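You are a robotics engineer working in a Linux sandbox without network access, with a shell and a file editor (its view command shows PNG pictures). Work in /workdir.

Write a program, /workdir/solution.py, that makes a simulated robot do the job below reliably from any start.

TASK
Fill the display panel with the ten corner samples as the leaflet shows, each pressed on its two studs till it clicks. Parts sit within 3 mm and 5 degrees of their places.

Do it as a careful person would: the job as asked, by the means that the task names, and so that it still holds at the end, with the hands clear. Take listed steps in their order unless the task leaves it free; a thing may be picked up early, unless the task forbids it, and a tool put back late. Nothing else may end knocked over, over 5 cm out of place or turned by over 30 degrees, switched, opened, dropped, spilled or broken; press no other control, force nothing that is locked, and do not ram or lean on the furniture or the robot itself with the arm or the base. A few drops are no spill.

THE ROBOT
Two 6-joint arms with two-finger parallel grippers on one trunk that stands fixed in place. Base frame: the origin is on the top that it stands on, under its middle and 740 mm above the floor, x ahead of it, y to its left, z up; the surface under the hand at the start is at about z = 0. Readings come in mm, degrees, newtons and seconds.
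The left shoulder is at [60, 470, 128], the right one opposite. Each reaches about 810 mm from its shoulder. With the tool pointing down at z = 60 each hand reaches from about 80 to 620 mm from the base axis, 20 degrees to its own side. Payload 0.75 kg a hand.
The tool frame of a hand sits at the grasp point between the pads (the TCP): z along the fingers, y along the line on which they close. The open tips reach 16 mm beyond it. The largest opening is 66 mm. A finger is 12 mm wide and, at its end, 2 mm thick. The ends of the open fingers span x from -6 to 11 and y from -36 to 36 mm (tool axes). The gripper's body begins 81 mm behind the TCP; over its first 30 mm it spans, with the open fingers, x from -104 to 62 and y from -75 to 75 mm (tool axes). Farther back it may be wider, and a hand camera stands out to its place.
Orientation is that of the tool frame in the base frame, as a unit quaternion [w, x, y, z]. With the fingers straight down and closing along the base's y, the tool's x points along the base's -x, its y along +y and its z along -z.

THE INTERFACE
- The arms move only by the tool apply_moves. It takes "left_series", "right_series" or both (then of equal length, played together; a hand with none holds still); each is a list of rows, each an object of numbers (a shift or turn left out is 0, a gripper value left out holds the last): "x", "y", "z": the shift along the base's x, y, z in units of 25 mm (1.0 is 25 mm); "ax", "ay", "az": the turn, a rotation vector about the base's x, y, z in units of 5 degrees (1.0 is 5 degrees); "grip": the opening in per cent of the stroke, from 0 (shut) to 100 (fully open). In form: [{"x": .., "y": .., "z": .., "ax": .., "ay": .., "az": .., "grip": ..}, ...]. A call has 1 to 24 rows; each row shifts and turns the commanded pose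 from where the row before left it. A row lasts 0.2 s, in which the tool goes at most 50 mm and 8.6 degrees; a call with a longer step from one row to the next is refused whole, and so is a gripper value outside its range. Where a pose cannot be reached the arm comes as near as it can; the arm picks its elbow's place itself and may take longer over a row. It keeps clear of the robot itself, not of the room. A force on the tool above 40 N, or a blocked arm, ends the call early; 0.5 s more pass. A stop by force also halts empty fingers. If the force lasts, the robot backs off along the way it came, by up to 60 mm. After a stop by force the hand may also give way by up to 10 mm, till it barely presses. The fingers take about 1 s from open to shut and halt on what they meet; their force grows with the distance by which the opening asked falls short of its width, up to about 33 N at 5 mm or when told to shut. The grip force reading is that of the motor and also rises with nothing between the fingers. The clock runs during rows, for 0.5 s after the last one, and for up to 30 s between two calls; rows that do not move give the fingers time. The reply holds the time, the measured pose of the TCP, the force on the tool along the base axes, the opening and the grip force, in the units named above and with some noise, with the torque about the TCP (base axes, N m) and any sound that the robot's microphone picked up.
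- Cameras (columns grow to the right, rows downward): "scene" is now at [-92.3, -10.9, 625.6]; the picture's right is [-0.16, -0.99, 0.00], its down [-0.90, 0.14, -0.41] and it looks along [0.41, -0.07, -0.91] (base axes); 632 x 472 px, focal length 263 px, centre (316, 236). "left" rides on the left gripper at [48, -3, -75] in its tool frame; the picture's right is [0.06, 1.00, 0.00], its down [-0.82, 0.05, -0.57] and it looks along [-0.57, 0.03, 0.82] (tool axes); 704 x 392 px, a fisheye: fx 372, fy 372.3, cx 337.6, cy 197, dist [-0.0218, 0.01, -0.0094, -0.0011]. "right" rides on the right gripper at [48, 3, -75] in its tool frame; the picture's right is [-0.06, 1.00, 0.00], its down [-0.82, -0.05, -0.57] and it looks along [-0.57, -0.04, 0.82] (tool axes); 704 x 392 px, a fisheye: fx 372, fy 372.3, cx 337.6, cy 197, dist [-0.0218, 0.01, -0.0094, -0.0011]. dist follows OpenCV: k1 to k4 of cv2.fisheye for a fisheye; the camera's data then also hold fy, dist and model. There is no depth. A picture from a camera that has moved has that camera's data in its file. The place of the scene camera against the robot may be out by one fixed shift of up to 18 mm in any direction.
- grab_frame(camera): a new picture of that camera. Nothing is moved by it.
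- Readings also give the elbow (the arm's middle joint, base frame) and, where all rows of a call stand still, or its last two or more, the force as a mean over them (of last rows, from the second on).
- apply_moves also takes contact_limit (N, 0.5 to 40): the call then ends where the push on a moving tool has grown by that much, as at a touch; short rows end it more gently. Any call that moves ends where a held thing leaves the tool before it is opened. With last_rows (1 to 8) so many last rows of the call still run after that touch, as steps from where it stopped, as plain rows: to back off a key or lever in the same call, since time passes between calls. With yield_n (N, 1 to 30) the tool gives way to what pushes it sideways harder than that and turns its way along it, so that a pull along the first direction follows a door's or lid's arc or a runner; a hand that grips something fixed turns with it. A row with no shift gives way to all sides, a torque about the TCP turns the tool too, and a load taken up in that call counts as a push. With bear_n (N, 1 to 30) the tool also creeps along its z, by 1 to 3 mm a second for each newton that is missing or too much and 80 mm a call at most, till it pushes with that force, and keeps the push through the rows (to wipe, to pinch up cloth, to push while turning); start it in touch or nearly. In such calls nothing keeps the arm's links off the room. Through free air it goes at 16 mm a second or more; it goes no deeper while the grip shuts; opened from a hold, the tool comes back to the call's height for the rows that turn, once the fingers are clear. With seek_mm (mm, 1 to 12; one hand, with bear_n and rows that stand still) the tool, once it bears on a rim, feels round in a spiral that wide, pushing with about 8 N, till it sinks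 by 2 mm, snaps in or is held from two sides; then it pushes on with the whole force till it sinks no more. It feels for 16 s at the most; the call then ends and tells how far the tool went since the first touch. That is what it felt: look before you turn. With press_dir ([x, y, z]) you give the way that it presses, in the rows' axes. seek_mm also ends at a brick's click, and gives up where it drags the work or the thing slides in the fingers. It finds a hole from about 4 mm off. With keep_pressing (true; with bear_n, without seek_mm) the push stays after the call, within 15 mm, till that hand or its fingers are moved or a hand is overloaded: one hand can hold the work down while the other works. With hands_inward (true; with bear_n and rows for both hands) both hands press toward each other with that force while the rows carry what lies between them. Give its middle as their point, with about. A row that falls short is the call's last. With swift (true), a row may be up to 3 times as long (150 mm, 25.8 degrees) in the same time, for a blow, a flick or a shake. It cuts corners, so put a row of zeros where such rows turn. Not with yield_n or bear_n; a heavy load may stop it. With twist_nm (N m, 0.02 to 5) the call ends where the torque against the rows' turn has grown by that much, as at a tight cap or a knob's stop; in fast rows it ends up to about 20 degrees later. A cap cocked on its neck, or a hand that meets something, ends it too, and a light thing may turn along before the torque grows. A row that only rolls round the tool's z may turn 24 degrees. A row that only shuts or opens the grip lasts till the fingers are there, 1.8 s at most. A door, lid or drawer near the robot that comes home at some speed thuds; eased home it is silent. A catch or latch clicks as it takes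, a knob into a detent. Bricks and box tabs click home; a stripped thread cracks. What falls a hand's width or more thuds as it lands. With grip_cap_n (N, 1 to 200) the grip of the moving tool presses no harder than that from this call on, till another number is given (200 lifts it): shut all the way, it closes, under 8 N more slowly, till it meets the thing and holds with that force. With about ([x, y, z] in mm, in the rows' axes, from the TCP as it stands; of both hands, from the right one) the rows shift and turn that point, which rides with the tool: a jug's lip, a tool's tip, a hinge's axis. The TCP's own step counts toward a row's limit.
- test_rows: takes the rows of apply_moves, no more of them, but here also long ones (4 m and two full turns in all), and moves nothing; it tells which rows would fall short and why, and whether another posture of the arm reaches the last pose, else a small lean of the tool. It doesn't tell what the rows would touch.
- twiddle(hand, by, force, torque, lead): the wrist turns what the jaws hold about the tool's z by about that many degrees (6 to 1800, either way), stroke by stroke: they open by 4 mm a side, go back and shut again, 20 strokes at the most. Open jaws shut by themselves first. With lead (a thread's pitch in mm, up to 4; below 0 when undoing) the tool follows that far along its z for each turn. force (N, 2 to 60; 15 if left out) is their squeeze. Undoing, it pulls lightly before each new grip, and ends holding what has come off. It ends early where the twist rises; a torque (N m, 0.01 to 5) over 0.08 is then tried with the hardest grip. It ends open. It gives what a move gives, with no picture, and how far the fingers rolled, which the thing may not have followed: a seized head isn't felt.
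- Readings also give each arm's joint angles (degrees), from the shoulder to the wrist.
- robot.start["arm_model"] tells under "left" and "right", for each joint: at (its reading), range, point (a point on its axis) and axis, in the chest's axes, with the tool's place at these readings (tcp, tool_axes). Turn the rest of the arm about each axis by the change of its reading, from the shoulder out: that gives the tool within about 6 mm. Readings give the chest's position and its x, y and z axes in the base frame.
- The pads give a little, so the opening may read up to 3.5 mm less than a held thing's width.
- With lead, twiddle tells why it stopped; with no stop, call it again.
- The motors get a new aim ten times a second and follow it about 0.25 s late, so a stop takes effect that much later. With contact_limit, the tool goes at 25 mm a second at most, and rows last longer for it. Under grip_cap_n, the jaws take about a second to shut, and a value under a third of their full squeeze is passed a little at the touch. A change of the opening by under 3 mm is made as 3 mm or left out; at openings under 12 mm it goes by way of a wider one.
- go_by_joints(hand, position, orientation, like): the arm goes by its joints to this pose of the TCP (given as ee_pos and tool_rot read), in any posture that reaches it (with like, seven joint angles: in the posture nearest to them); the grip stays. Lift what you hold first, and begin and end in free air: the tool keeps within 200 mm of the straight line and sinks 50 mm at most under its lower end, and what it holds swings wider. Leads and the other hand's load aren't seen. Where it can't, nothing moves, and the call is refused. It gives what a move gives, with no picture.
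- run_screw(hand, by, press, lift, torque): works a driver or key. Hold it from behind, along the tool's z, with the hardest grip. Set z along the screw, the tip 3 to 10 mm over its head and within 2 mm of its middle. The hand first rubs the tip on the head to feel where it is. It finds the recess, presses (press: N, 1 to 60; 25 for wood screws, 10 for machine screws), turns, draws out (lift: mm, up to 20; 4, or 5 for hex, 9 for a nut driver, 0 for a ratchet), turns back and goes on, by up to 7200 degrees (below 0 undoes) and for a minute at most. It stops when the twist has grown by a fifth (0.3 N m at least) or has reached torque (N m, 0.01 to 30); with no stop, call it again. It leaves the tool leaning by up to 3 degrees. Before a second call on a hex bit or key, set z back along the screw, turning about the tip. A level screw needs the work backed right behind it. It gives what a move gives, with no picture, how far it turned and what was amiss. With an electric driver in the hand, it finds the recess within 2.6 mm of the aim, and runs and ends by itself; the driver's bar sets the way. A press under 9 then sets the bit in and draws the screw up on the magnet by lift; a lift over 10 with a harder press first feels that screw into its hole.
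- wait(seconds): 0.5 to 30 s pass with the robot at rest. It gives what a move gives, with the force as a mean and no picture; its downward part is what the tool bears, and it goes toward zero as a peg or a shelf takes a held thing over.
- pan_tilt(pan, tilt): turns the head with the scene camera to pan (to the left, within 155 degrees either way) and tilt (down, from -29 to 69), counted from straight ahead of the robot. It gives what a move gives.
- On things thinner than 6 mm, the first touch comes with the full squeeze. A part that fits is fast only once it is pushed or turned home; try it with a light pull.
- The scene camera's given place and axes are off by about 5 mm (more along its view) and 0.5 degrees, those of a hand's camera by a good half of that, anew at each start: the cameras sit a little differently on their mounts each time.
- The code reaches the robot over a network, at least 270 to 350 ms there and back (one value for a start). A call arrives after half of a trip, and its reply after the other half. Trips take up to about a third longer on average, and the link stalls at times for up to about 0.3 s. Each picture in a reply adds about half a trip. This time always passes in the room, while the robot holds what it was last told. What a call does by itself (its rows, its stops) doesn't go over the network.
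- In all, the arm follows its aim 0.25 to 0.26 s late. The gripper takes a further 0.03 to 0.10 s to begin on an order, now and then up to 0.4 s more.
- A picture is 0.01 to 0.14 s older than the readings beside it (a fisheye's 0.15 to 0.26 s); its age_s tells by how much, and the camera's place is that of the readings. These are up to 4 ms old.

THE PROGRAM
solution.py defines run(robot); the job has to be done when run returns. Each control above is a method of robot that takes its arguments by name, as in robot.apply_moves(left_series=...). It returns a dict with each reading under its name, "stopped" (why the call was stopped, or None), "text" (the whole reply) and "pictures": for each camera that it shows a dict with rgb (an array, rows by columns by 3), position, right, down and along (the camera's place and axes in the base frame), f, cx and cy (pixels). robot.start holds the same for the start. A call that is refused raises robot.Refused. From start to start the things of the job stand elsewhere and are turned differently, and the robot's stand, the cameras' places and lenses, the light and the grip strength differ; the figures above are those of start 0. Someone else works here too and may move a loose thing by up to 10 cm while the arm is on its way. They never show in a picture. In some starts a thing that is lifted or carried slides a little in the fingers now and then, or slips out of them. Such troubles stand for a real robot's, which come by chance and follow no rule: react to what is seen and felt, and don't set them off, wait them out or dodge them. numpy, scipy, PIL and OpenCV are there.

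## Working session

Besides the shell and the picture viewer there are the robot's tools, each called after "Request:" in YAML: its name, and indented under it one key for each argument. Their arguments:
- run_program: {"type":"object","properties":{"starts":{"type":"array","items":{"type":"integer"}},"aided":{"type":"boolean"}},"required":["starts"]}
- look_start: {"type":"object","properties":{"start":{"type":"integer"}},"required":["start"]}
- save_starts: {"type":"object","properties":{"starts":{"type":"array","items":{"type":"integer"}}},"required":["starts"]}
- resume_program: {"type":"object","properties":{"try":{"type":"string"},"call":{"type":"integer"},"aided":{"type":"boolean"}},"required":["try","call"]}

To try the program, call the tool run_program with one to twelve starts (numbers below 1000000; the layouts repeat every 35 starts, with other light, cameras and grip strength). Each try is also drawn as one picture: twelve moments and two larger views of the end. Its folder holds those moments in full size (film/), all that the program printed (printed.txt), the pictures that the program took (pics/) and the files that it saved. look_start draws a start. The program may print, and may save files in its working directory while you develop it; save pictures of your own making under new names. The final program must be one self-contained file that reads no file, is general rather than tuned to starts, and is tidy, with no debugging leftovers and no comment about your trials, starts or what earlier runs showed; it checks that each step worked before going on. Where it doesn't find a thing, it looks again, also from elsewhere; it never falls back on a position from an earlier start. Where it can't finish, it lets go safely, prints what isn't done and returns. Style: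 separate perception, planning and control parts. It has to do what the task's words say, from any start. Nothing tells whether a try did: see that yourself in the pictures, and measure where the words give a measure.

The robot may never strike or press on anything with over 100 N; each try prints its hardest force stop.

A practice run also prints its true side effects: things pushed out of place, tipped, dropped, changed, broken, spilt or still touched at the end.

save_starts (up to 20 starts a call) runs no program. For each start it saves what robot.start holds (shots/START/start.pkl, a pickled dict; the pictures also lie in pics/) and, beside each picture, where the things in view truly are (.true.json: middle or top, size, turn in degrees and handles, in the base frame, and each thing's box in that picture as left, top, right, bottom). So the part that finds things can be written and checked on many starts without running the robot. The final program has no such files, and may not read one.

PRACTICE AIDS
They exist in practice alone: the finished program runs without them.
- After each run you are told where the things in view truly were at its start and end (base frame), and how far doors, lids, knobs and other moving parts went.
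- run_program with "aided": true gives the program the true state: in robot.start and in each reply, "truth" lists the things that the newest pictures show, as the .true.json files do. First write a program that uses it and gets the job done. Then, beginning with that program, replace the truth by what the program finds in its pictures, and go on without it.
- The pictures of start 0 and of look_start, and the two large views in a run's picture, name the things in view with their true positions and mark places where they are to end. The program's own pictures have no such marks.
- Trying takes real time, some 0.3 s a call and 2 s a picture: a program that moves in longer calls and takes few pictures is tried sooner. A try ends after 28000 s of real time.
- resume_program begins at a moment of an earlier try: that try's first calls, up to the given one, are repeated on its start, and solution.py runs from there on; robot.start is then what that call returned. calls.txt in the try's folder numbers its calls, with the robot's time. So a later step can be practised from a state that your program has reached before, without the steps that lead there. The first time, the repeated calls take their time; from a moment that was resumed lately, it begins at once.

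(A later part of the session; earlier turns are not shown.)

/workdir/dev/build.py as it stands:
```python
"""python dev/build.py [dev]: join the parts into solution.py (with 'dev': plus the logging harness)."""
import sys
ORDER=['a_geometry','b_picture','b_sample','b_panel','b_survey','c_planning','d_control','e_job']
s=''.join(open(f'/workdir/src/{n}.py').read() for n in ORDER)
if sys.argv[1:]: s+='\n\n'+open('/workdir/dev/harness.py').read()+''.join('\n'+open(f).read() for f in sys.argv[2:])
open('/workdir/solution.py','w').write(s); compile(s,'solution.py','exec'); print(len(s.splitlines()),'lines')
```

```bash
cd /workdir; cat dev/harness.py; python dev/build.py dev
```

```text
import pickle, time, traceback
np.set_printoptions(precision=1,suppress=True,linewidth=220)
class Spy:
    def __init__(s,robot):
        s.robot=robot; s.start=robot.start; s.Refused=robot.Refused; s.log=[('start',{},robot.start)]; s.last=robot.start; s.out=open('trace.txt','w',buffering=1); s.job=None; s.t0=time.time()
    def __getattr__(s,n):
        f=getattr(s.robot,n)
        def g(**k):
            if s.job: s.note(snap=snapshot(s.job))
            r=f(**k); s.log.append((n,dict(k),r))
            if 'left_ee_pos' in r: s.last=r
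            if r.get('stopped') or r.get('heard') or 'short' in r['text']: s.say('   !',n,(r.get('stopped') or '')[:110],r.get('heard') or '',[v for k,v in r.items() if 'short' in k or 'reach' in k] or '')
            return r
        return g
    def say(s,*a): print(f"{len(s.log)-1:3} {s.last['t']:5.0f}",*a,file=s.out)
    def truth(s,n):
        for t in s.log[-1][2].get('truth',[]):
            if t['name'].startswith(n): return t
    def note(s,**k): s.log[-1][1].update(k)
def brief(n):
    t=R.truth(n); return t and (t['centre'],t['yaw'],t['tilt'],t['foot_top_z'])
def wrap(cls,name,after):
    f=getattr(cls,name)
    def g(*a,**k):
        try: r=f(*a,**k)
        except Setback as e:
            if not hasattr(e,'told'): R.say('SETBACK in',name,str(e)[:150]); e.told=1
            raise
        except Exception as e:
            if not hasattr(e,'told'): R.say('EXC',traceback.format_exc()); e.told=1
            raise
        after(r,*a,**k); return r
    setattr(cls,name,g)
def mid(s): return np.r_[transform(s.place,s.moulding.middle),yaw_of(s.place),tilt_of(s.place)] if s.place is not None else None
def on_obs(r,c,side,p,seated=(),*a):
    R.note(camera=c.camera(side,p),panel=c.panel(),panel_fit=r and r.placed,seated=[(next(n for n,m in MOULDINGS.items() if m is a),b) for a,b in seated]); R.obs=r and (r.count,round(float(r.support),2))
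    if not r or r.support<.65 or R.job.planner.board is None or not any(s.place is not None for s in R.job.samples): R.say('  panel',side,R.obs,c.state[48:],c.state[c.BLOCK[side]][18:21],brief('display') and brief('display')[:2])
def on_lying(r,v,camera,guess,*a):
    n=next(n for n,m in MOULDINGS.items() if m is v.moulding); R.note(kind='lying',name=n,camera=camera,guess=guess,placed=v.fit.placed,clear=v.picture.clear>0)
    q=camera@v.fit.placed
    if r is None or v.fit.support<.72 or a[0]>10: R.say('  lying',n,r is not None,round(v.fit.support,2),v.fit.count,'moved',step_of(pose(-v.moulding.middle)@invert(guess)@q@pose(v.moulding.middle)),'z,tilt',np.r_[transform(q,v.moulding.middle)[2]-v.moulding.height/2,tilt_of(q)],brief(n))
def on_held(r,v,mount,hold):
    n=next(n for n,m in MOULDINGS.items() if m is v.moulding); R.note(kind='held',name=n,mount=mount,hold=hold,placed=v.fit.placed,clear=v.picture.clear>0)
    d=step_of(mount@v.fit.placed@hold)
    if r is None or v.fit.support<.7 or np.abs(d).max()>2: R.say('  held',r is not None,round(v.fit.support,2),v.fit.count,'slid',d)
wrap(Calibration,'observe',on_obs); wrap(SampleView,'lying',on_lying); wrap(SampleView,'held',on_held)
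wrap(SampleView,'has_own_colour',lambda r,*a:r or R.say('  wrong colour'))
wrap(Job,'choose_grasp',lambda r,j,s:R.say('==',s.name,r[0].side,'at',mid(s),'hold',r[1][:3,3],'lean',round(180-tilt_of(r[1])),'flipped',bool(r[1][:2,0].sum()>0)))
wrap(Job,'survey',lambda r,j,s:(R.note(kind='survey',head_error=j.head_error,board=j.planner.board,panel=j.calibration.panel()),R.say('survey',[x.name for x in j.samples if not x.seated and x.place is None],j.calibration.state[48:])))
wrap(Job,'sight_holes',lambda r,j,h:R.say('  holes',r.ravel(),R.obs,'F',h.arm.force))
wrap(Hand,'press',lambda r,h,*a,**k:R.say('  press',h.side,'in grip' if h.sample else 'tips',R.job.clicked(),h.arm.force,'w',h.arm.width))
wrap(Job,'sits_on_studs',lambda r,*a:r or R.say('  not on studs'))
wrap(Job,'take',lambda r,j,s:j.holder() and R.say('  took gap',transform(j.holder().hold,(0,0,TIP)),'w',j.holder().arm.width))
wrap(Job,'mount',lambda r,j,s:R.say('  done',s.name,j.calibration.state[48:],brief(s.name),brief('display'),'real',round(time.time()-R.t0)))
for _n in ('prepare','recover','withdraw'): wrap(Job,_n,lambda *a:0)
wrap(Hand,'seek',lambda r,h:R.say('  seek F',h.arm.force,h.arm.in_step))
wrap(Job,'put_down',lambda r,j,h:R.say('  put down'))
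plain_run=run
def run(robot):
    global R
    R=Spy(robot)
    try: plain_run(R)
    except Exception: R.say(traceback.format_exc()); raise
    finally: R.say('snaps',R.job.link.snaps,'pops',R.job.link.pops); R.say('end real',round(time.time()-R.t0)); pickle.dump(R.log,open('log.pkl','wb'))
def snapshot(j):
    c=j.calibration
    return dict(state=c.state.copy(),cov=c.covariance.copy(),last=dict(c.last_joints),board=j.planner.board,head_error=j.head_error,
        samples=[(s.place,s.seated) for s in j.samples],hands={k:(h.sample and h.sample.name,h.in_view,h.white,h.arm.command,h.arm.in_step,h.arm.bias.copy(),h.parked) for k,h in j.hands.items()})
_init=Job.__init__
def _i(j,robot):
    _init(j,robot); R.job=j
Job.__init__=_i
1968 lines
```

Request:
run_program:
  starts: [25,26,27,28,29,30,31,32,33,34,17,0]
  aided: true

```text
start 25: the program ran to its end; ended at 721 s after 396 calls; force stops 0; side effects: none; picture: runs/026_start25/film.png
truly, at the start (base frame, mm): gold corner sample middle [459.0, 342.0, 19.0], turned 174.0 degrees; black corner sample middle [464.0, 210.0, 18.0], turned -89.0 degrees; red corner sample middle [358.0, -240.0, 18.0], turned -77.0 degrees; white corner sample middle [358.0, 210.0, 18.0], turned -91.0 degrees; green corner sample middle [253.0, -240.0, 18.0], turned -92.0 degrees; blue corner sample middle [253.0, -425.0, 19.0], turned -169.0 degrees; silver corner sample middle [442.0, -386.0, 18.0], turned 74.0 degrees; brown corner sample middle [227.0, 196.0, 19.0], turned 107.0 degrees; pink corner sample middle [233.0, 371.0, 18.0], turned -4.0 degrees; orange corner sample middle [463.0, -240.0, 18.0], turned -76.0 degrees; display panel middle [357.0, -15.0, 20.0], turned -90.0 degrees;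 sample job board middle [357.0, -15.0, 5.0], turned -90.0 degrees; leaflet middle [642.0, 0.0, 133.0], turned -88.0 degrees
truly, at the end (base frame, mm): gold corner sample middle [449.0, 50.0, 35.0], turned -90.0 degrees; black corner sample middle [400.0, 50.0, 34.0], turned -90.0 degrees; red corner sample middle [350.0, 50.0, 34.0], turned -90.0 degrees; white corner sample middle [299.0, 51.0, 34.0], turned -90.0 degrees; green corner sample middle [250.0, 51.0, 34.0], turned -90.0 degrees; blue corner sample middle [449.0, -78.0, 35.0], turned -90.0 degrees; silver corner sample middle [400.0, -78.0, 34.0], turned -90.0 degrees; brown corner sample middle [348.0, -78.0, 35.0], turned -90.0 degrees; pink corner sample middle [300.0, -77.0, 34.0], turned -90.0 degrees; orange corner sample middle [249.0, -77.0, 34.0], turned -90.0 degrees; yellow shirt middle [424.0, 509.0, 36.0], its own corners (two of the hem, then the upper outer ends) [[319.0, 494.0, 6.0], [408.0, 469.0, 6.0], [493.0, 448.0, 12.0], [353.0, 565.0, 5.0]], the middle of its top edge [525.0, 559.0, 12.0], 21% lying open; shirt tray middle [422.0, 505.0, 45.0], turned -90.0 degrees; display panel middle [356.0, -14.0, 20.0], turned -90.0 degrees; sample job board middle [357.0, -15.0, 5.0], turned -90.0 degrees
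The blue sample: it doesn't go on its studs.
The pink sample: the left hand was stopped: stopped in row 5 (left hand): the held thing left the tool; the commanded pose is now the measured one.
The pink sample: it isn't seen in the fingers.
All ten samples have clicked onto the panel.

start 26: the program ran to its end; ended at 583 s after 320 calls; force stops 0; side effects: none; picture: runs/026_start26/film.png
truly, at the start (base frame, mm): gold corner sample middle [417.0, 345.0, 19.0], turned -78.0 degrees; black corner sample middle [464.0, 210.0, 18.0], turned -89.0 degrees; red corner sample middle [385.0, -435.0, 18.0], turned 103.0 degrees; white corner sample middle [513.0, 350.0, 18.0], turned -88.0 degrees; green corner sample middle [204.0, -235.0, 18.0], turned -117.0 degrees; blue corner sample middle [228.0, -442.0, 19.0], turned -155.0 degrees; silver corner sample middle [506.0, -383.0, 18.0], turned 175.0 degrees; brown corner sample middle [210.0, 209.0, 19.0], turned -79.0 degrees; pink corner sample middle [228.0, 367.0, 18.0], turned 49.0 degrees; orange corner sample middle [463.0, -240.0, 18.0], turned -76.0 degrees; display panel middle [357.0, -15.0, 20.0], turned -90.0 degrees; sample job board middle [357.0, -15.0, 5.0], turned -90.0 degrees; leaflet middle [636.0, -9.0, 133.0], turned -90.0 degrees
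truly, at the end (base frame, mm): gold corner sample middle [449.0, 50.0, 35.0], turned -90.0 degrees; black corner sample middle [401.0, 50.0, 34.0], turned -90.0 degrees; red corner sample middle [350.0, 50.0, 34.0], turned -90.0 degrees; white corner sample middle [299.0, 50.0, 34.0], turned -90.0 degrees; green corner sample middle [250.0, 50.0, 34.0], turned -90.0 degrees; blue corner sample middle [450.0, -78.0, 35.0], turned -90.0 degrees; silver corner sample middle [400.0, -78.0, 34.0], turned -90.0 degrees; brown corner sample middle [349.0, -78.0, 35.0], turned -90.0 degrees; pink corner sample middle [301.0, -78.0, 34.0], turned -90.0 degrees; orange corner sample middle [250.0, -78.0, 34.0], turned -90.0 degrees; yellow shirt middle [424.0, 509.0, 36.0], its own corners (two of the hem, then the upper outer ends) [[319.0, 494.0, 6.0], [408.0, 469.0, 6.0], [493.0, 448.0, 12.0], [353.0, 565.0, 5.0]], the middle of its top edge [525.0, 559.0, 12.0], 21% lying open; shirt tray middle [422.0, 505.0, 45.0], turned -90.0 degrees; display panel middle [357.0, -14.0, 20.0], turned -90.0 degrees
All ten samples have clicked onto the panel.

start 27: the program ran to its end; ended at 572 s after 321 calls; force stops 0; side effects: none; picture: runs/026_start27/film.png
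truly, at the start (base frame, mm): gold corner sample middle [446.0, 355.0, 19.0], turned 34.0 degrees; black corner sample middle [464.0, 210.0, 18.0], turned -89.0 degrees; red corner sample middle [324.0, -259.0, 18.0], turned 170.0 degrees; white corner sample middle [358.0, 210.0, 18.0], turned -91.0 degrees; green corner sample middle [178.0, -248.0, 15.0], turned 73.0 degrees; blue corner sample middle [238.0, -396.0, 19.0], turned -39.0 degrees; silver corner sample middle [465.0, -444.0, 18.0], turned -161.0 degrees; brown corner sample middle [174.0, 205.0, 17.0], turned 162.0 degrees; pink corner sample middle [237.0, 342.0, 18.0], turned 114.0 degrees; orange corner sample middle [463.0, -240.0, 18.0], turned -76.0 degrees; display panel middle [357.0, -15.0, 20.0], turned -90.0 degrees; sample job board middle [357.0, -15.0, 5.0], turned -90.0 degrees; leaflet middle [646.0, 21.0, 133.0], turned -90.0 degrees
truly, at the end (base frame, mm): gold corner sample middle [449.0, 49.0, 35.0], turned -90.0 degrees; black corner sample middle [401.0, 49.0, 34.0], turned -90.0 degrees; red corner sample middle [350.0, 49.0, 34.0], turned -90.0 degrees; white corner sample middle [300.0, 49.0, 34.0], turned -90.0 degrees; green corner sample middle [250.0, 49.0, 34.0], turned -90.0 degrees; blue corner sample middle [450.0, -79.0, 35.0], turned -90.0 degrees; silver corner sample middle [401.0, -79.0, 34.0], turned -90.0 degrees; brown corner sample middle [349.0, -79.0, 35.0], turned -90.0 degrees; pink corner sample middle [301.0, -79.0, 34.0], turned -91.0 degrees; orange corner sample middle [250.0, -79.0, 34.0], turned -90.0 degrees; yellow shirt middle [424.0, 509.0, 36.0], its own corners (two of the hem, then the upper outer ends) [[319.0, 494.0, 6.0],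 [407.0, 469.0, 6.0], [493.0, 448.0, 12.0], [353.0, 565.0, 5.0]], the middle of its top edge [525.0, 559.0, 12.0], 21% lying open; shirt tray middle [422.0, 505.0, 45.0], turned -90.0 degrees; display panel middle [357.0, -15.0, 20.0], turned -90.0 degrees; sample job board middle [357.0, -15.0, 5.0], turned -90.0 degrees
The pink sample: it isn't where it was seen.
All ten samples have clicked onto the panel.

start 28: the program ran to its end; ended at 586 s after 331 calls; force stops 0; side effects: none; picture: runs/026_start28/film.png
truly, at the start (base frame, mm): gold corner sample middle [362.0, 347.0, 19.0], turned 107.0 degrees; black corner sample middle [464.0, 210.0, 18.0], turned -89.0 degrees; red corner sample middle [330.0, -244.0, 18.0], turned -166.0 degrees; white corner sample middle [358.0, 210.0, 18.0], turned -91.0 degrees; green corner sample middle [200.0, -236.0, 18.0], turned 86.0 degrees; blue corner sample middle [302.0, -446.0, 18.0], turned -100.0 degrees; silver corner sample middle [441.0, -456.0, 16.0], turned 74.0 degrees; brown corner sample middle [188.0, 189.0, 19.0], turned 165.0 degrees; pink corner sample middle [239.0, 316.0, 18.0], turned 166.0 degrees; orange corner sample middle [474.0, -276.0, 18.0], turned -88.0 degrees; display panel middle [357.0, -15.0, 20.0], turned -90.0 degrees; sample job board middle [357.0, -15.0, 5.0], turned -90.0 degrees; leaflet middle [639.0, -55.0, 133.0], turned -90.0 degrees
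truly, at the end (base frame, mm): gold corner sample middle [448.0, 50.0, 35.0], turned -90.0 degrees; black corner sample middle [400.0, 50.0, 34.0], turned -90.0 degrees; red corner sample middle [349.0, 49.0, 34.0], turned -90.0 degrees; white corner sample middle [299.0, 49.0, 34.0], turned -90.0 degrees; green corner sample middle [249.0, 49.0, 34.0], turned -90.0 degrees; blue corner sample middle [449.0, -78.0, 35.0], turned -90.0 degrees; silver corner sample middle [400.0, -79.0, 34.0], turned -90.0 degrees; brown corner sample middle [349.0, -79.0, 35.0], turned -90.0 degrees; pink corner sample middle [301.0, -79.0, 34.0], turned -90.0 degrees; orange corner sample middle [249.0, -79.0, 34.0], turned -90.0 degrees; yellow shirt middle [424.0, 509.0, 36.0], its own corners (two of the hem, then the upper outer ends) [[319.0, 494.0, 6.0], [407.0, 469.0, 6.0], [493.0, 448.0, 12.0], [353.0, 565.0, 5.0]], the middle of its top edge [525.0, 559.0, 12.0], 21% lying open; shirt tray middle [422.0, 505.0, 45.0], turned -90.0 degrees; display panel middle [356.0, -15.0, 20.0], turned -90.0 degrees; sample job board middle [357.0, -15.0, 5.0], turned -90.0 degrees
All ten samples have clicked onto the panel.

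start 29: the program ran to its end; ended at 630 s after 335 calls; force stops 0; side effects: none; picture: runs/026_start29/film.png
truly, at the start (base frame, mm): gold corner sample middle [417.0, 345.0, 19.0], turned -78.0 degrees; black corner sample middle [464.0, 210.0, 18.0], turned -89.0 degrees; red corner sample middle [358.0, -240.0, 18.0], turned -77.0 degrees; white corner sample middle [358.0, 210.0, 18.0], turned -91.0 degrees; green corner sample middle [200.0, -236.0, 18.0], turned -56.0 degrees; blue corner sample middle [208.0, -432.0, 19.0], turned 170.0 degrees; silver corner sample middle [438.0, -429.0, 18.0], turned 131.0 degrees; brown corner sample middle [252.0, 210.0, 19.0], turned -94.0 degrees; pink corner sample middle [270.0, 347.0, 18.0], turned -179.0 degrees; orange corner sample middle [463.0, -240.0, 18.0], turned -76.0 degrees; display panel middle [357.0, -15.0, 20.0], turned -90.0 degrees; sample job board middle [357.0, -15.0, 5.0], turned -90.0 degrees; leaflet middle [646.0, -8.0, 133.0], turned -91.0 degrees
truly, at the end (base frame, mm): gold corner sample middle [449.0, 50.0, 35.0], turned -90.0 degrees; black corner sample middle [401.0, 50.0, 34.0], turned -90.0 degrees; red corner sample middle [350.0, 50.0, 34.0], turned -90.0 degrees; white corner sample middle [299.0, 50.0, 34.0], turned -90.0 degrees; green corner sample middle [250.0, 50.0, 34.0], turned -90.0 degrees; blue corner sample middle [449.0, -78.0, 35.0], turned -90.0 degrees; silver corner sample middle [400.0, -78.0, 34.0], turned -90.0 degrees; brown corner sample middle [349.0, -78.0, 35.0], turned -90.0 degrees; pink corner sample middle [300.0, -78.0, 34.0], turned -90.0 degrees; orange corner sample middle [249.0, -78.0, 34.0], turned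 -91.0 degrees; yellow shirt middle [424.0, 509.0, 36.0], its own corners (two of the hem, then the upper outer ends) [[319.0, 494.0, 6.0], [407.0, 469.0, 6.0], [493.0, 448.0, 12.0], [353.0, 565.0, 5.0]], the middle of its top edge [525.0, 559.0, 12.0], 21% lying open; shirt tray middle [422.0, 505.0, 45.0], turned -90.0 degrees; display panel middle [357.0, -14.0, 20.0], turned -90.0 degrees
All ten samples have clicked onto the panel.

start 30: the program ran to its end; ended at 531 s after 296 calls; force stops 0; side effects: none; picture: runs/026_start30/film.png
truly, at the start (base frame, mm): gold corner sample middle [492.0, 329.0, 19.0], turned -21.0 degrees; black corner sample middle [464.0, 210.0, 18.0], turned -89.0 degrees; red corner sample middle [319.0, -290.0, 18.0], turned 71.0 degrees; white corner sample middle [358.0, 210.0, 18.0], turned -91.0 degrees; green corner sample middle [61.0, -189.0, 9.0], turned 165.0 degrees; blue corner sample middle [299.0, -432.0, 19.0], turned -109.0 degrees; silver corner sample middle [447.0, -358.0, 18.0], turned -174.0 degrees; brown corner sample middle [172.0, 174.0, 17.0], turned -174.0 degrees; pink corner sample middle [208.0, 384.0, 18.0], turned 107.0 degrees; orange corner sample middle [463.0, -240.0, 18.0], turned -76.0 degrees; display panel middle [357.0, -15.0, 20.0], turned -90.0 degrees; sample job board middle [357.0, -15.0, 5.0], turned -90.0 degrees; leaflet middle [647.0, -1.0, 133.0], turned -90.0 degrees
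truly, at the end (base frame, mm): gold corner sample middle [449.0, 50.0, 35.0], turned -90.0 degrees; black corner sample middle [401.0, 50.0, 34.0], turned -90.0 degrees; red corner sample middle [350.0, 50.0, 34.0], turned -90.0 degrees; white corner sample middle [300.0, 50.0, 34.0], turned -90.0 degrees; green corner sample middle [250.0, 50.0, 34.0], turned -90.0 degrees; blue corner sample middle [450.0, -78.0, 35.0], turned -90.0 degrees; silver corner sample middle [401.0, -78.0, 34.0], turned -90.0 degrees; brown corner sample middle [349.0, -78.0, 35.0], turned -90.0 degrees; pink corner sample middle [301.0, -78.0, 34.0], turned -90.0 degrees; orange corner sample middle [250.0, -78.0, 34.0], turned -89.0 degrees; yellow shirt middle [424.0, 509.0, 36.0], its own corners (two of the hem, then the upper outer ends) [[319.0, 494.0, 6.0], [407.0, 469.0, 6.0], [493.0, 448.0, 12.0], [353.0, 565.0, 5.0]], the middle of its top edge [525.0, 559.0, 12.0], 21% lying open; shirt tray middle [422.0, 505.0, 45.0], turned -90.0 degrees; display panel middle [357.0, -14.0, 20.0], turned -90.0 degrees; sample job board middle [357.0, -15.0, 5.0], turned -90.0 degrees
All ten samples have clicked onto the panel.

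start 31: the program ran to its end; ended at 170 s after 91 calls; force stops 0; side effects: none; picture: runs/026_start31/film.png
truly, at the start (base frame, mm): gold corner sample middle [457.0, 341.0, 19.0], turned 152.0 degrees; black corner sample middle [466.0, 174.0, 18.0], turned 0.0 degrees; red corner sample middle [358.0, -240.0, 18.0], turned -77.0 degrees; white corner sample middle [358.0, 210.0, 18.0], turned -91.0 degrees; green corner sample middle [143.0, -216.0, 9.0], turned 79.0 degrees; blue corner sample middle [205.0, -377.0, 19.0], turned -51.0 degrees; silver corner sample middle [396.0, -430.0, 18.0], turned -129.0 degrees; brown corner sample middle [205.0, 210.0, 19.0], turned 140.0 degrees; pink corner sample middle [226.0, 363.0, 18.0], turned 57.0 degrees; orange corner sample middle [463.0, -240.0, 18.0], turned -76.0 degrees; display panel middle [357.0, -15.0, 20.0], turned -90.0 degrees; sample job board middle [357.0, -15.0, 5.0], turned -90.0 degrees; leaflet middle [641.0, -53.0, 133.0], turned -91.0 degrees
truly, at the end (base frame, mm): gold corner sample middle [457.0, 341.0, 19.0], turned 152.0 degrees; black corner sample middle [466.0, 174.0, 18.0], turned 0.0 degrees; red corner sample middle [358.0, -240.0, 18.0], turned -77.0 degrees; white corner sample middle [358.0, 210.0, 18.0], turned -91.0 degrees; green corner sample middle [143.0, -216.0, 9.0], turned 79.0 degrees; blue corner sample middle [205.0, -377.0, 19.0], turned -51.0 degrees; silver corner sample middle [396.0, -430.0, 18.0], turned -129.0 degrees; brown corner sample middle [205.0, 210.0, 19.0], turned 140.0 degrees; pink corner sample middle [226.0, 363.0, 18.0], turned 57.0 degrees; orange corner sample middle [463.0, -240.0, 18.0], turned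 -76.0 degrees; yellow shirt middle [424.0, 509.0, 36.0], its own corners (two of the hem, then the upper outer ends) [[319.0, 494.0, 6.0], [407.0, 469.0, 6.0], [493.0, 448.0, 12.0], [353.0, 565.0, 5.0]], the middle of its top edge [525.0, 559.0, 12.0], 21% lying open; shirt tray middle [422.0, 505.0, 45.0], turned -90.0 degrees
The blue sample: it isn't where it was seen.
The blue sample: it isn't where it was seen.
The blue sample: it isn't where it was seen.
The blue sample: it isn't where it was seen.
The blue sample: it isn't where it was seen.
The blue sample: it isn't where it was seen.
The blue sample: it isn't where it was seen.
The blue sample: it isn't where it was seen.
The blue sample: it isn't where it was seen.
The blue sample: it isn't where it was seen.
Not on the panel: blue, gold, silver, black, brown, red, pink, white, orange, green.

start 32: the program ran to its end; ended at 276 s after 140 calls; force stops 0; side effects: none; picture: runs/026_start32/film.png
truly, at the start (base frame, mm): gold corner sample middle [484.0, 343.0, 19.0], turned -118.0 degrees; black corner sample middle [457.0, 197.0, 18.0], turned 93.0 degrees; red corner sample middle [358.0, -240.0, 18.0], turned -77.0 degrees; white corner sample middle [358.0, 210.0, 18.0], turned -91.0 degrees; green corner sample middle [131.0, -172.0, 9.0], turned 7.0 degrees; blue corner sample middle [280.0, -411.0, 19.0], turned 29.0 degrees; silver corner sample middle [464.0, -403.0, 18.0], turned -76.0 degrees; brown corner sample middle [225.0, 188.0, 19.0], turned 163.0 degrees; pink corner sample middle [289.0, 346.0, 18.0], turned -75.0 degrees; orange corner sample middle [463.0, -240.0, 18.0], turned -76.0 degrees; display panel middle [357.0, -15.0, 20.0], turned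 -90.0 degrees; sample job board middle [357.0, -15.0, 5.0], turned -90.0 degrees; leaflet middle [642.0, -44.0, 133.0], turned -91.0 degrees
truly, at the end (base frame, mm): gold corner sample middle [484.0, 343.0, 19.0], turned -118.0 degrees; black corner sample middle [457.0, 197.0, 18.0], turned 93.0 degrees; red corner sample middle [359.0, -240.0, 18.0], turned -77.0 degrees; white corner sample middle [358.0, 210.0, 18.0], turned -91.0 degrees; green corner sample middle [131.0, -172.0, 9.0], turned 7.0 degrees; blue corner sample middle [501.0, -80.0, 37.0], turned -90.0 degrees; silver corner sample middle [464.0, -403.0, 18.0], turned -76.0 degrees; brown corner sample middle [225.0, 188.0, 19.0], turned 163.0 degrees; pink corner sample middle [289.0, 346.0, 18.0], turned -75.0 degrees; orange corner sample middle [463.0, -240.0, 18.0], turned -76.0 degrees; yellow shirt middle [424.0, 509.0, 36.0], its own corners (two of the hem, then the upper outer ends) [[319.0, 494.0, 6.0], [407.0, 469.0, 6.0], [493.0, 448.0, 12.0], [353.0, 565.0, 5.0]], the middle of its top edge [525.0, 559.0, 12.0], 21% lying open; shirt tray middle [422.0, 505.0, 45.0], turned -90.0 degrees; display panel middle [357.0, -15.0, 20.0], turned -90.0 degrees; sample job board middle [357.0, -15.0, 5.0], turned -90.0 degrees
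The blue sample: it isn't where it was seen.
The blue sample: it isn't where it was seen.
The blue sample: it isn't where it was seen.
The blue sample: it isn't where it was seen.
The blue sample: it isn't where it was seen.
The blue sample: it is not in sight.
The blue sample: it has come off its studs.
The blue sample: no grasp reaches it.
The blue sample: no grasp reaches it.
The blue sample: no grasp reaches it.
Not on the panel: blue, gold, silver, black, brown, red, pink, white, orange, green.

start 33: the program ran to its end; ended at 609 s after 326 calls; force stops 0; side effects: none; picture: runs/026_start33/film.png
truly, at the start (base frame, mm): gold corner sample middle [483.0, 373.0, 19.0], turned 8.0 degrees; black corner sample middle [464.0, 210.0, 18.0], turned -89.0 degrees; red corner sample middle [358.0, -240.0, 18.0], turned -77.0 degrees; white corner sample middle [358.0, 210.0, 18.0], turned -91.0 degrees; green corner sample middle [165.0, -243.0, 14.0], turned -95.0 degrees; blue corner sample middle [205.0, -384.0, 19.0], turned 134.0 degrees; silver corner sample middle [470.0, -440.0, 18.0], turned -177.0 degrees; brown corner sample middle [189.0, 202.0, 19.0], turned -142.0 degrees; pink corner sample middle [261.0, 348.0, 18.0], turned -44.0 degrees; orange corner sample middle [343.0, -452.0, 17.0], turned -55.0 degrees; display panel middle [357.0, -15.0, 20.0], turned -90.0 degrees; sample job board middle [357.0, -15.0, 5.0], turned -90.0 degrees; leaflet middle [637.0, -52.0, 133.0], turned -91.0 degrees
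truly, at the end (base frame, mm): gold corner sample middle [448.0, 47.0, 35.0], turned -91.0 degrees; black corner sample middle [400.0, 48.0, 34.0], turned -91.0 degrees; red corner sample middle [349.0, 48.0, 34.0], turned -91.0 degrees; white corner sample middle [299.0, 49.0, 34.0], turned -91.0 degrees; green corner sample middle [249.0, 50.0, 34.0], turned -91.0 degrees; blue corner sample middle [447.0, -81.0, 35.0], turned -91.0 degrees; silver corner sample middle [398.0, -80.0, 34.0], turned -91.0 degrees; brown corner sample middle [347.0, -80.0, 35.0], turned -91.0 degrees; pink corner sample middle [298.0, -79.0, 34.0], turned -90.0 degrees; orange corner sample middle [247.0, -78.0, 34.0], turned -90.0 degrees; yellow shirt middle [424.0, 509.0, 36.0], its own corners (two of the hem, then the upper outer ends) [[319.0, 494.0, 6.0], [407.0, 469.0, 6.0], [493.0, 448.0, 12.0], [353.0, 565.0, 5.0]], the middle of its top edge [525.0, 559.0, 12.0], 21% lying open; shirt tray middle [422.0, 505.0, 45.0], turned -90.0 degrees; display panel middle [355.0, -16.0, 20.0], turned -91.0 degrees
All ten samples have clicked onto the panel.

start 34: the program ran to its end; ended at 194 s after 95 calls; force stops 0; side effects: none; picture: runs/026_start34/film.png
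truly, at the start (base frame, mm): gold corner sample middle [382.0, 332.0, 19.0], turned -13.0 degrees; black corner sample middle [464.0, 210.0, 18.0], turned -89.0 degrees; red corner sample middle [317.0, -253.0, 18.0], turned 3.0 degrees; white corner sample middle [358.0, 210.0, 18.0], turned -91.0 degrees; green corner sample middle [162.0, -236.0, 13.0], turned 114.0 degrees; blue corner sample middle [221.0, -406.0, 19.0], turned -103.0 degrees; silver corner sample middle [414.0, -407.0, 18.0], turned 97.0 degrees; brown corner sample middle [220.0, 204.0, 19.0], turned -3.0 degrees; pink corner sample middle [217.0, 351.0, 18.0], turned 31.0 degrees; orange corner sample middle [453.0, -273.0, 18.0], turned 25.0 degrees; display panel middle [357.0, -15.0, 20.0], turned -90.0 degrees; sample job board middle [357.0, -15.0, 5.0], turned -90.0 degrees; leaflet middle [634.0, 27.0, 133.0], turned -90.0 degrees
truly, at the end (base frame, mm): gold corner sample middle [382.0, 332.0, 19.0], turned -13.0 degrees; black corner sample middle [464.0, 210.0, 18.0], turned -89.0 degrees; red corner sample middle [317.0, -253.0, 18.0], turned 3.0 degrees; white corner sample middle [358.0, 210.0, 18.0], turned -91.0 degrees; green corner sample middle [162.0, -236.0, 13.0], turned 114.0 degrees; blue corner sample middle [221.0, -406.0, 19.0], turned -103.0 degrees; silver corner sample middle [414.0, -407.0, 18.0], turned 97.0 degrees; brown corner sample middle [220.0, 204.0, 19.0], turned -3.0 degrees; pink corner sample middle [217.0, 351.0, 18.0], turned 31.0 degrees; orange corner sample middle [453.0, -273.0, 18.0], turned 25.0 degrees; yellow shirt middle [424.0, 509.0, 36.0], its own corners (two of the hem, then the upper outer ends) [[319.0, 494.0, 6.0],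 [407.0, 469.0, 6.0], [493.0, 448.0, 12.0], [353.0, 565.0, 5.0]], the middle of its top edge [525.0, 559.0, 12.0], 21% lying open; shirt tray middle [422.0, 505.0, 45.0], turned -90.0 degrees; display panel middle [357.0, -15.0, 20.0], turned -90.0 degrees
The blue sample: it isn't where it was seen.
The blue sample: it isn't where it was seen.
The blue sample: it isn't where it was seen.
The blue sample: it isn't where it was seen.
The blue sample: it isn't where it was seen.
The blue sample: it isn't where it was seen.
The blue sample: it is not in sight.
The blue sample: it isn't where it was seen.
The blue sample: it isn't where it was seen.
The blue sample: it isn't where it was seen.
Not on the panel: blue, gold, silver, black, brown, red, pink, white, orange, green.

start 17: the program ran to its end; ended at 577 s after 315 calls; force stops 0; side effects: none; picture: runs/026_start17/film.png
truly, at the start (base frame, mm): gold corner sample middle [507.0, 332.0, 19.0], turned 169.0 degrees; black corner sample middle [464.0, 210.0, 18.0], turned -89.0 degrees; red corner sample middle [358.0, -240.0, 18.0], turned -77.0 degrees; white corner sample middle [349.0, 268.0, 18.0], turned 89.0 degrees; green corner sample middle [245.0, -216.0, 18.0], turned 89.0 degrees; blue corner sample middle [252.0, -438.0, 19.0], turned -165.0 degrees; silver corner sample middle [482.0, -446.0, 17.0], turned -105.0 degrees; brown corner sample middle [225.0, 207.0, 19.0], turned 48.0 degrees; pink corner sample middle [212.0, 349.0, 18.0], turned -109.0 degrees; orange corner sample middle [463.0, -240.0, 18.0], turned -76.0 degrees; display panel middle [357.0, -15.0, 20.0], turned -90.0 degrees; sample job board middle [357.0, -15.0, 5.0], turned -90.0 degrees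; leaflet middle [647.0, -23.0, 133.0], turned -90.0 degrees
truly, at the end (base frame, mm): gold corner sample middle [449.0, 50.0, 35.0], turned -90.0 degrees; black corner sample middle [401.0, 50.0, 34.0], turned -90.0 degrees; red corner sample middle [350.0, 50.0, 34.0], turned -90.0 degrees; white corner sample middle [300.0, 50.0, 34.0], turned -90.0 degrees; green corner sample middle [250.0, 50.0, 34.0], turned -90.0 degrees; blue corner sample middle [450.0, -78.0, 35.0], turned -90.0 degrees; silver corner sample middle [401.0, -78.0, 34.0], turned -90.0 degrees; brown corner sample middle [349.0, -78.0, 35.0], turned -90.0 degrees; pink corner sample middle [301.0, -78.0, 34.0], turned -90.0 degrees; orange corner sample middle [250.0, -78.0, 34.0], turned -90.0 degrees; yellow shirt middle [424.0, 509.0, 36.0], its own corners (two of the hem, then the upper outer ends) [[319.0, 494.0, 6.0], [407.0, 469.0, 6.0], [493.0, 448.0, 12.0], [353.0, 565.0, 5.0]], the middle of its top edge [525.0, 559.0, 12.0], 21% lying open; shirt tray middle [422.0, 505.0, 45.0], turned -90.0 degrees; display panel middle [357.0, -14.0, 20.0], turned -90.0 degrees
All ten samples have clicked onto the panel.

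start 0: the program ran to its end; ended at 603 s after 328 calls; force stops 0; side effects: none; picture: runs/026_start0/film.png
truly, at the start (base frame, mm): gold corner sample middle [452.0, 347.0, 19.0], turned 98.0 degrees; black corner sample middle [464.0, 210.0, 18.0], turned -89.0 degrees; red corner sample middle [358.0, -240.0, 18.0], turned -77.0 degrees; white corner sample middle [358.0, 210.0, 18.0], turned -91.0 degrees; green corner sample middle [253.0, -240.0, 18.0], turned -92.0 degrees; blue corner sample middle [202.0, -476.0, 14.0], turned 124.0 degrees; silver corner sample middle [509.0, -399.0, 18.0], turned 51.0 degrees; brown corner sample middle [92.0, 172.0, 10.0], turned -32.0 degrees; pink corner sample middle [289.0, 346.0, 18.0], turned -75.0 degrees; orange corner sample middle [463.0, -240.0, 18.0], turned -76.0 degrees; display panel middle [357.0, -15.0, 20.0], turned -90.0 degrees; sample job board middle [357.0, -15.0, 5.0], turned -90.0 degrees; leaflet middle [649.0, -1.0, 133.0], turned -90.0 degrees; yellow shirt middle [424.0, 509.0, 36.0], its own corners (two of the hem, then the upper outer ends) [[319.0, 494.0, 6.0], [408.0, 469.0, 6.0], [493.0, 448.0, 12.0], [353.0, 565.0, 5.0]], the middle of its top edge [525.0, 559.0, 12.0], 21% lying open; shirt tray middle [422.0, 505.0, 45.0], turned -90.0 degrees
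truly, at the end (base frame, mm): gold corner sample middle [449.0, 49.0, 35.0], turned -90.0 degrees; black corner sample middle [401.0, 49.0, 34.0], turned -90.0 degrees; red corner sample middle [350.0, 49.0, 34.0], turned -90.0 degrees; white corner sample middle [299.0, 49.0, 34.0], turned -90.0 degrees; green corner sample middle [250.0, 49.0, 34.0], turned -90.0 degrees; blue corner sample middle [450.0, -79.0, 35.0], turned -90.0 degrees; silver corner sample middle [400.0, -79.0, 34.0], turned -90.0 degrees; brown corner sample middle [349.0, -79.0, 35.0], turned -90.0 degrees; pink corner sample middle [301.0, -79.0, 34.0], turned -90.0 degrees; orange corner sample middle [250.0, -79.0, 34.0], turned -90.0 degrees; yellow shirt middle [424.0, 509.0, 36.0], its own corners (two of the hem, then the upper outer ends) [[319.0, 494.0, 6.0], [408.0, 469.0, 6.0], [493.0, 448.0, 12.0], [353.0, 565.0, 5.0]], the middle of its top edge [525.0, 559.0, 12.0], 21% lying open; shirt tray middle [422.0, 505.0, 45.0], turned -90.0 degrees; display panel middle [357.0, -15.0, 20.0], turned -90.0 degrees; sample job board middle [357.0, -15.0, 5.0], turned -90.0 degrees
All ten samples have clicked onto the panel.
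```

```bash
cd /workdir; for s in 31 32 34; do echo "--- $s"; head -22 runs/026_start$s/trace.txt | cut -c1-220; done
```

```text
--- 31
  7    10   panel left (246, 0.92) [371.5 -16.   -0. ] [3.4 0.1 2.5] ([357.0, -15.0, 20.0], -90.0)
 10    18   panel left (250, 0.93) [369.9 -15.9   0. ] [3.2 0.2 2.6] ([357.0, -15.0, 20.0], -90.0)
 12    24   panel left (149, 0.99) [370.6 -14.9  -0. ] [3.3 0.2 2.6] ([357.0, -15.0, 20.0], -90.0)
 15    32   panel right (238, 0.75) [377.7  -9.4   0.7] [ 1.6 -2.3 -1.8] ([357.0, -15.0, 20.0], -90.0)
 18    40   panel right (207, 0.79) [388.5  -4.3   1.9] [ 2.5 -1.7 -1.7] ([357.0, -15.0, 20.0], -90.0)
 20    45   panel right (117, 0.77) [389.5  -3.8   2.1] [ 2.2 -1.4 -1.7] ([357.0, -15.0, 20.0], -90.0)
 22    50 survey [] [389.5  -3.8   2.1]
 23    50 == blue right at [ 246.4 -373.6   18.3  176.1    0. ] hold [10.5 44.9 22.3] lean 10 flipped True
 25    57   lying blue False 0.46 110 moved [ 20.5  10.4   0.5  -0.8  10.9 -17.7] z,tilt [ 9.5 10.9] ([205.0, -377.0, 19.0], -51.0, 0, [9.0, 28.0])
 27    59   lying blue False 0.64 166 moved [33.8  5.9  0.2 -1.6  4.5 -0.5] z,tilt [9.2 4.8] ([205.0, -377.0, 19.0], -51.0, 0, [9.0, 28.0])
 27    59 SETBACK in take it isn't where it was seen
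 29    65 survey [] [389.5  -3.8   2.1]
 30    65 == blue right at [ 280.6 -404.9   18.3  -12.9    0. ] hold [10.5 44.9 22.3] lean 10 flipped True
 32    73   lying blue False 0.53 226 moved [-18.2 -19.   -0.3  -0.2   0.2   9.2] z,tilt [8.7 0.3] ([205.0, -377.0, 19.0], -51.0, 0, [9.0, 28.0])
 34    75   lying blue False 0.51 208 moved [-27.8  -3.8   1.2  -0.7   1.1  13.5] z,tilt [10.2  1.3] ([205.0, -377.0, 19.0], -51.0, 0, [9.0, 28.0])
 34    75 SETBACK in take it isn't where it was seen
 36    82 survey [] [389.5  -3.8   2.1]
 37    82 == blue right at [ 227.2 -337.3   15.5   -9.9   14. ] hold [41.6 10.5 22.6] lean 20 flipped False
 39    87   lying blue False 0.56 146 moved [-20.5   1.8   8.4  -1.5   7.6  12.4] z,tilt [9.4 7. ] ([205.0, -377.0, 19.0], -51.0, 0, [9.0, 28.0])
 41    89   lying blue False 0.58 159 moved [-27.8   0.    8.8  -1.5   7.4  12.2] z,tilt [8.  7.2] ([205.0, -377.0, 19.0], -51.0, 0, [9.0, 28.0])
 41    89 SETBACK in take it isn't where it was seen
 43    92 survey [] [389.5  -3.8   2.1]
--- 32
  7    10   panel left (231, 0.75) [389.8 -16.8   0. ] [-0.1 -1.3  0.6] ([357.0, -15.0, 20.0], -90.0)
 10    18   panel left (220, 0.81) [402.6 -12.1  -0.4] [-0.5 -1.1  0.9] ([357.0, -15.0, 20.0], -90.0)
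 12    24   panel left (133, 0.89) [402.4 -12.9  -0.5] [-0.4 -0.9  0.8] ([357.0, -15.0, 20.0], -90.0)
 15    32   panel right (201, 0.75) [400.2 -14.7  -0.7] [-1.7 -0.9 -2.9] ([357.0, -15.0, 20.0], -90.0)
 18    40   panel right (204, 0.77) [400.9 -16.   -0.5] [-1.7 -0.3 -2.7] ([357.0, -15.0, 20.0], -90.0)
 20    46   panel right (127, 0.82) [402.9 -14.9  -0.2] [-2.   0.  -2.7] ([357.0, -15.0, 20.0], -90.0)
 22    50 survey [] [402.9 -14.9  -0.2]
 23    50 == blue right at [ 326.1 -417.6   18.3 -105.2    0. ] hold [10.5 44.9 22.3] lean 10 flipped True
 26    60   lying blue False 0.6 168 moved [ 22.5 -15.    0.4  -0.1  -1.    0.5] z,tilt [9.4 1. ] ([280.0, -411.0, 19.0], 29.0, 0, [9.0, 28.0])
 28    62   lying blue False 0.71 275 moved [  8.3 -31.8   0.1  -0.8   0.3  -1.6] z,tilt [9.1 0.8] ([280.0, -411.0, 19.0], 29.0, 0, [9.0, 28.0])
 28    62 SETBACK in take it isn't where it was seen
 31    71 survey [] [402.9 -14.9  -0.2]
 32    71 == blue right at [ 286.  -425.4   18.3   68.8    0. ] hold [10.5 44.9 22.3] lean 10 flipped True
 34    76   lying blue False 0.62 160 moved [ 26.8 -16.    0.4   0.4   0.4   1.8] z,tilt [9.4 0.6] ([280.0, -411.0, 19.0], 29.0, 0, [9.0, 28.0])
 36    78   lying blue False 0.53 125 moved [ 42.  -13.9   1.2  -0.1  -1.7   4.5] z,tilt [10.2  1.7] ([280.0, -411.0, 19.0], 29.0, 0, [9.0, 28.0])
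 36    78 SETBACK in take it isn't where it was seen
 38    82 survey [] [402.9 -14.9  -0.2]
 39    82 == blue right at [ 358.2 -389.7   18.3   74.8    0. ] hold [10.5 44.9 22.3] lean 10 flipped True
 41    87   lying blue False 0.41 127 moved [-13.8  14.4  -5.2  -0.6   0.3  -0.9] z,tilt [3.8 0.7] ([280.0, -411.0, 19.0], 29.0, 0, [9.0, 28.0])
 43    89   lying blue False 0.52 207 moved [-13.5  16.7  -1.4  -0.6   0.2  -1.2] z,tilt [7.6 0.6] ([280.0, -411.0, 19.0], 29.0, 0, [9.0, 28.0])
 43    89 SETBACK in take it isn't where it was seen
 49   101 survey [] [402.9 -14.9  -0.2]
--- 34
  7    10   panel left (221, 0.69) [384.1 -21.4  -0.7] [0.4 1.8 2.8] ([357.0, -15.0, 20.0], -90.0)
 10    18   panel left (210, 0.82) [398.7 -16.7  -1.2] [0.  2.5 3.1] ([357.0, -15.0, 20.0], -90.0)
 12    24   panel left (131, 0.87) [398.4 -16.6  -1.2] [0.  2.5 2.9] ([357.0, -15.0, 20.0], -90.0)
 15    32   panel right (229, 0.77) [401.  -14.9  -0.9] [ 0.6 -3.8  4.8] ([357.0, -15.0, 20.0], -90.0)
 18    40   panel right (207, 0.77) [401.2 -14.8  -0.9] [ 0.7 -4.4  5. ] ([357.0, -15.0, 20.0], -90.0)
 20    46   panel right (118, 0.8) [402.8 -13.9  -0.7] [ 0.5 -4.2  5.1] ([357.0, -15.0, 20.0], -90.0)
 22    50 survey [] [402.8 -13.9  -0.7]
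 23    50 == blue right at [ 260.7 -405.9   18.3  119.4    0. ] hold [10.5 44.9 22.3] lean 10 flipped True
 25    56   lying blue False 0.47 132 moved [11.8 17.5  0.6 -0.7 -0.2  2.8] z,tilt [9.6 0.7] ([221.0, -406.0, 19.0], -103.0, 0, [9.0, 28.0])
 27    58   lying blue False 0.51 143 moved [17.8 24.5 -1.4 -0.3  0.2  2.4] z,tilt [7.6 0.4] ([221.0, -406.0, 19.0], -103.0, 0, [9.0, 28.0])
 27    58 SETBACK in take it isn't where it was seen
 29    62 survey [] [402.8 -13.9  -0.7]
 30    62 == blue right at [ 263.1 -450.    16.9  -54.6    8.8] hold [10.5 44.9 22.3] lean 10 flipped True
 32    70   lying blue False 0.44 184 moved [ -7.3 -20.7  -2.5   4.3  -2.2 -17.8] z,tilt [6.3 7.1] ([221.0, -406.0, 19.0], -103.0, 0, [9.0, 28.0])
 34    72   lying blue False 0.55 219 moved [-13.  -34.8  -3.5  14.2  -9.4  -5.6] z,tilt [ 6.1 13.7] ([221.0, -406.0, 19.0], -103.0, 0, [9.0, 28.0])
 34    72 SETBACK in take it isn't where it was seen
 36    78 survey [] [402.8 -13.9  -0.7]
 37    78 == blue right at [ 236.4 -418.4   17.7   47.3    9.9] hold [36.  10.5 21.5] lean 0 flipped False
 39    84   lying blue False 0.4 92 moved [ 19.    6.4  -0.5   9.9  -0.1 -15.5] z,tilt [6.4 0.4] ([221.0, -406.0, 19.0], -103.0, 0, [9.0, 28.0])
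 41    87   lying blue False 0.39 110 moved [ 13.1  17.4   2.3  -1.1   3.3 -20.3] z,tilt [ 7.4 11.2] ([221.0, -406.0, 19.0], -103.0, 0, [9.0, 28.0])
 41    87 SETBACK in take it isn't where it was seen
 43    91 survey [] [402.8 -13.9  -0.7]
```

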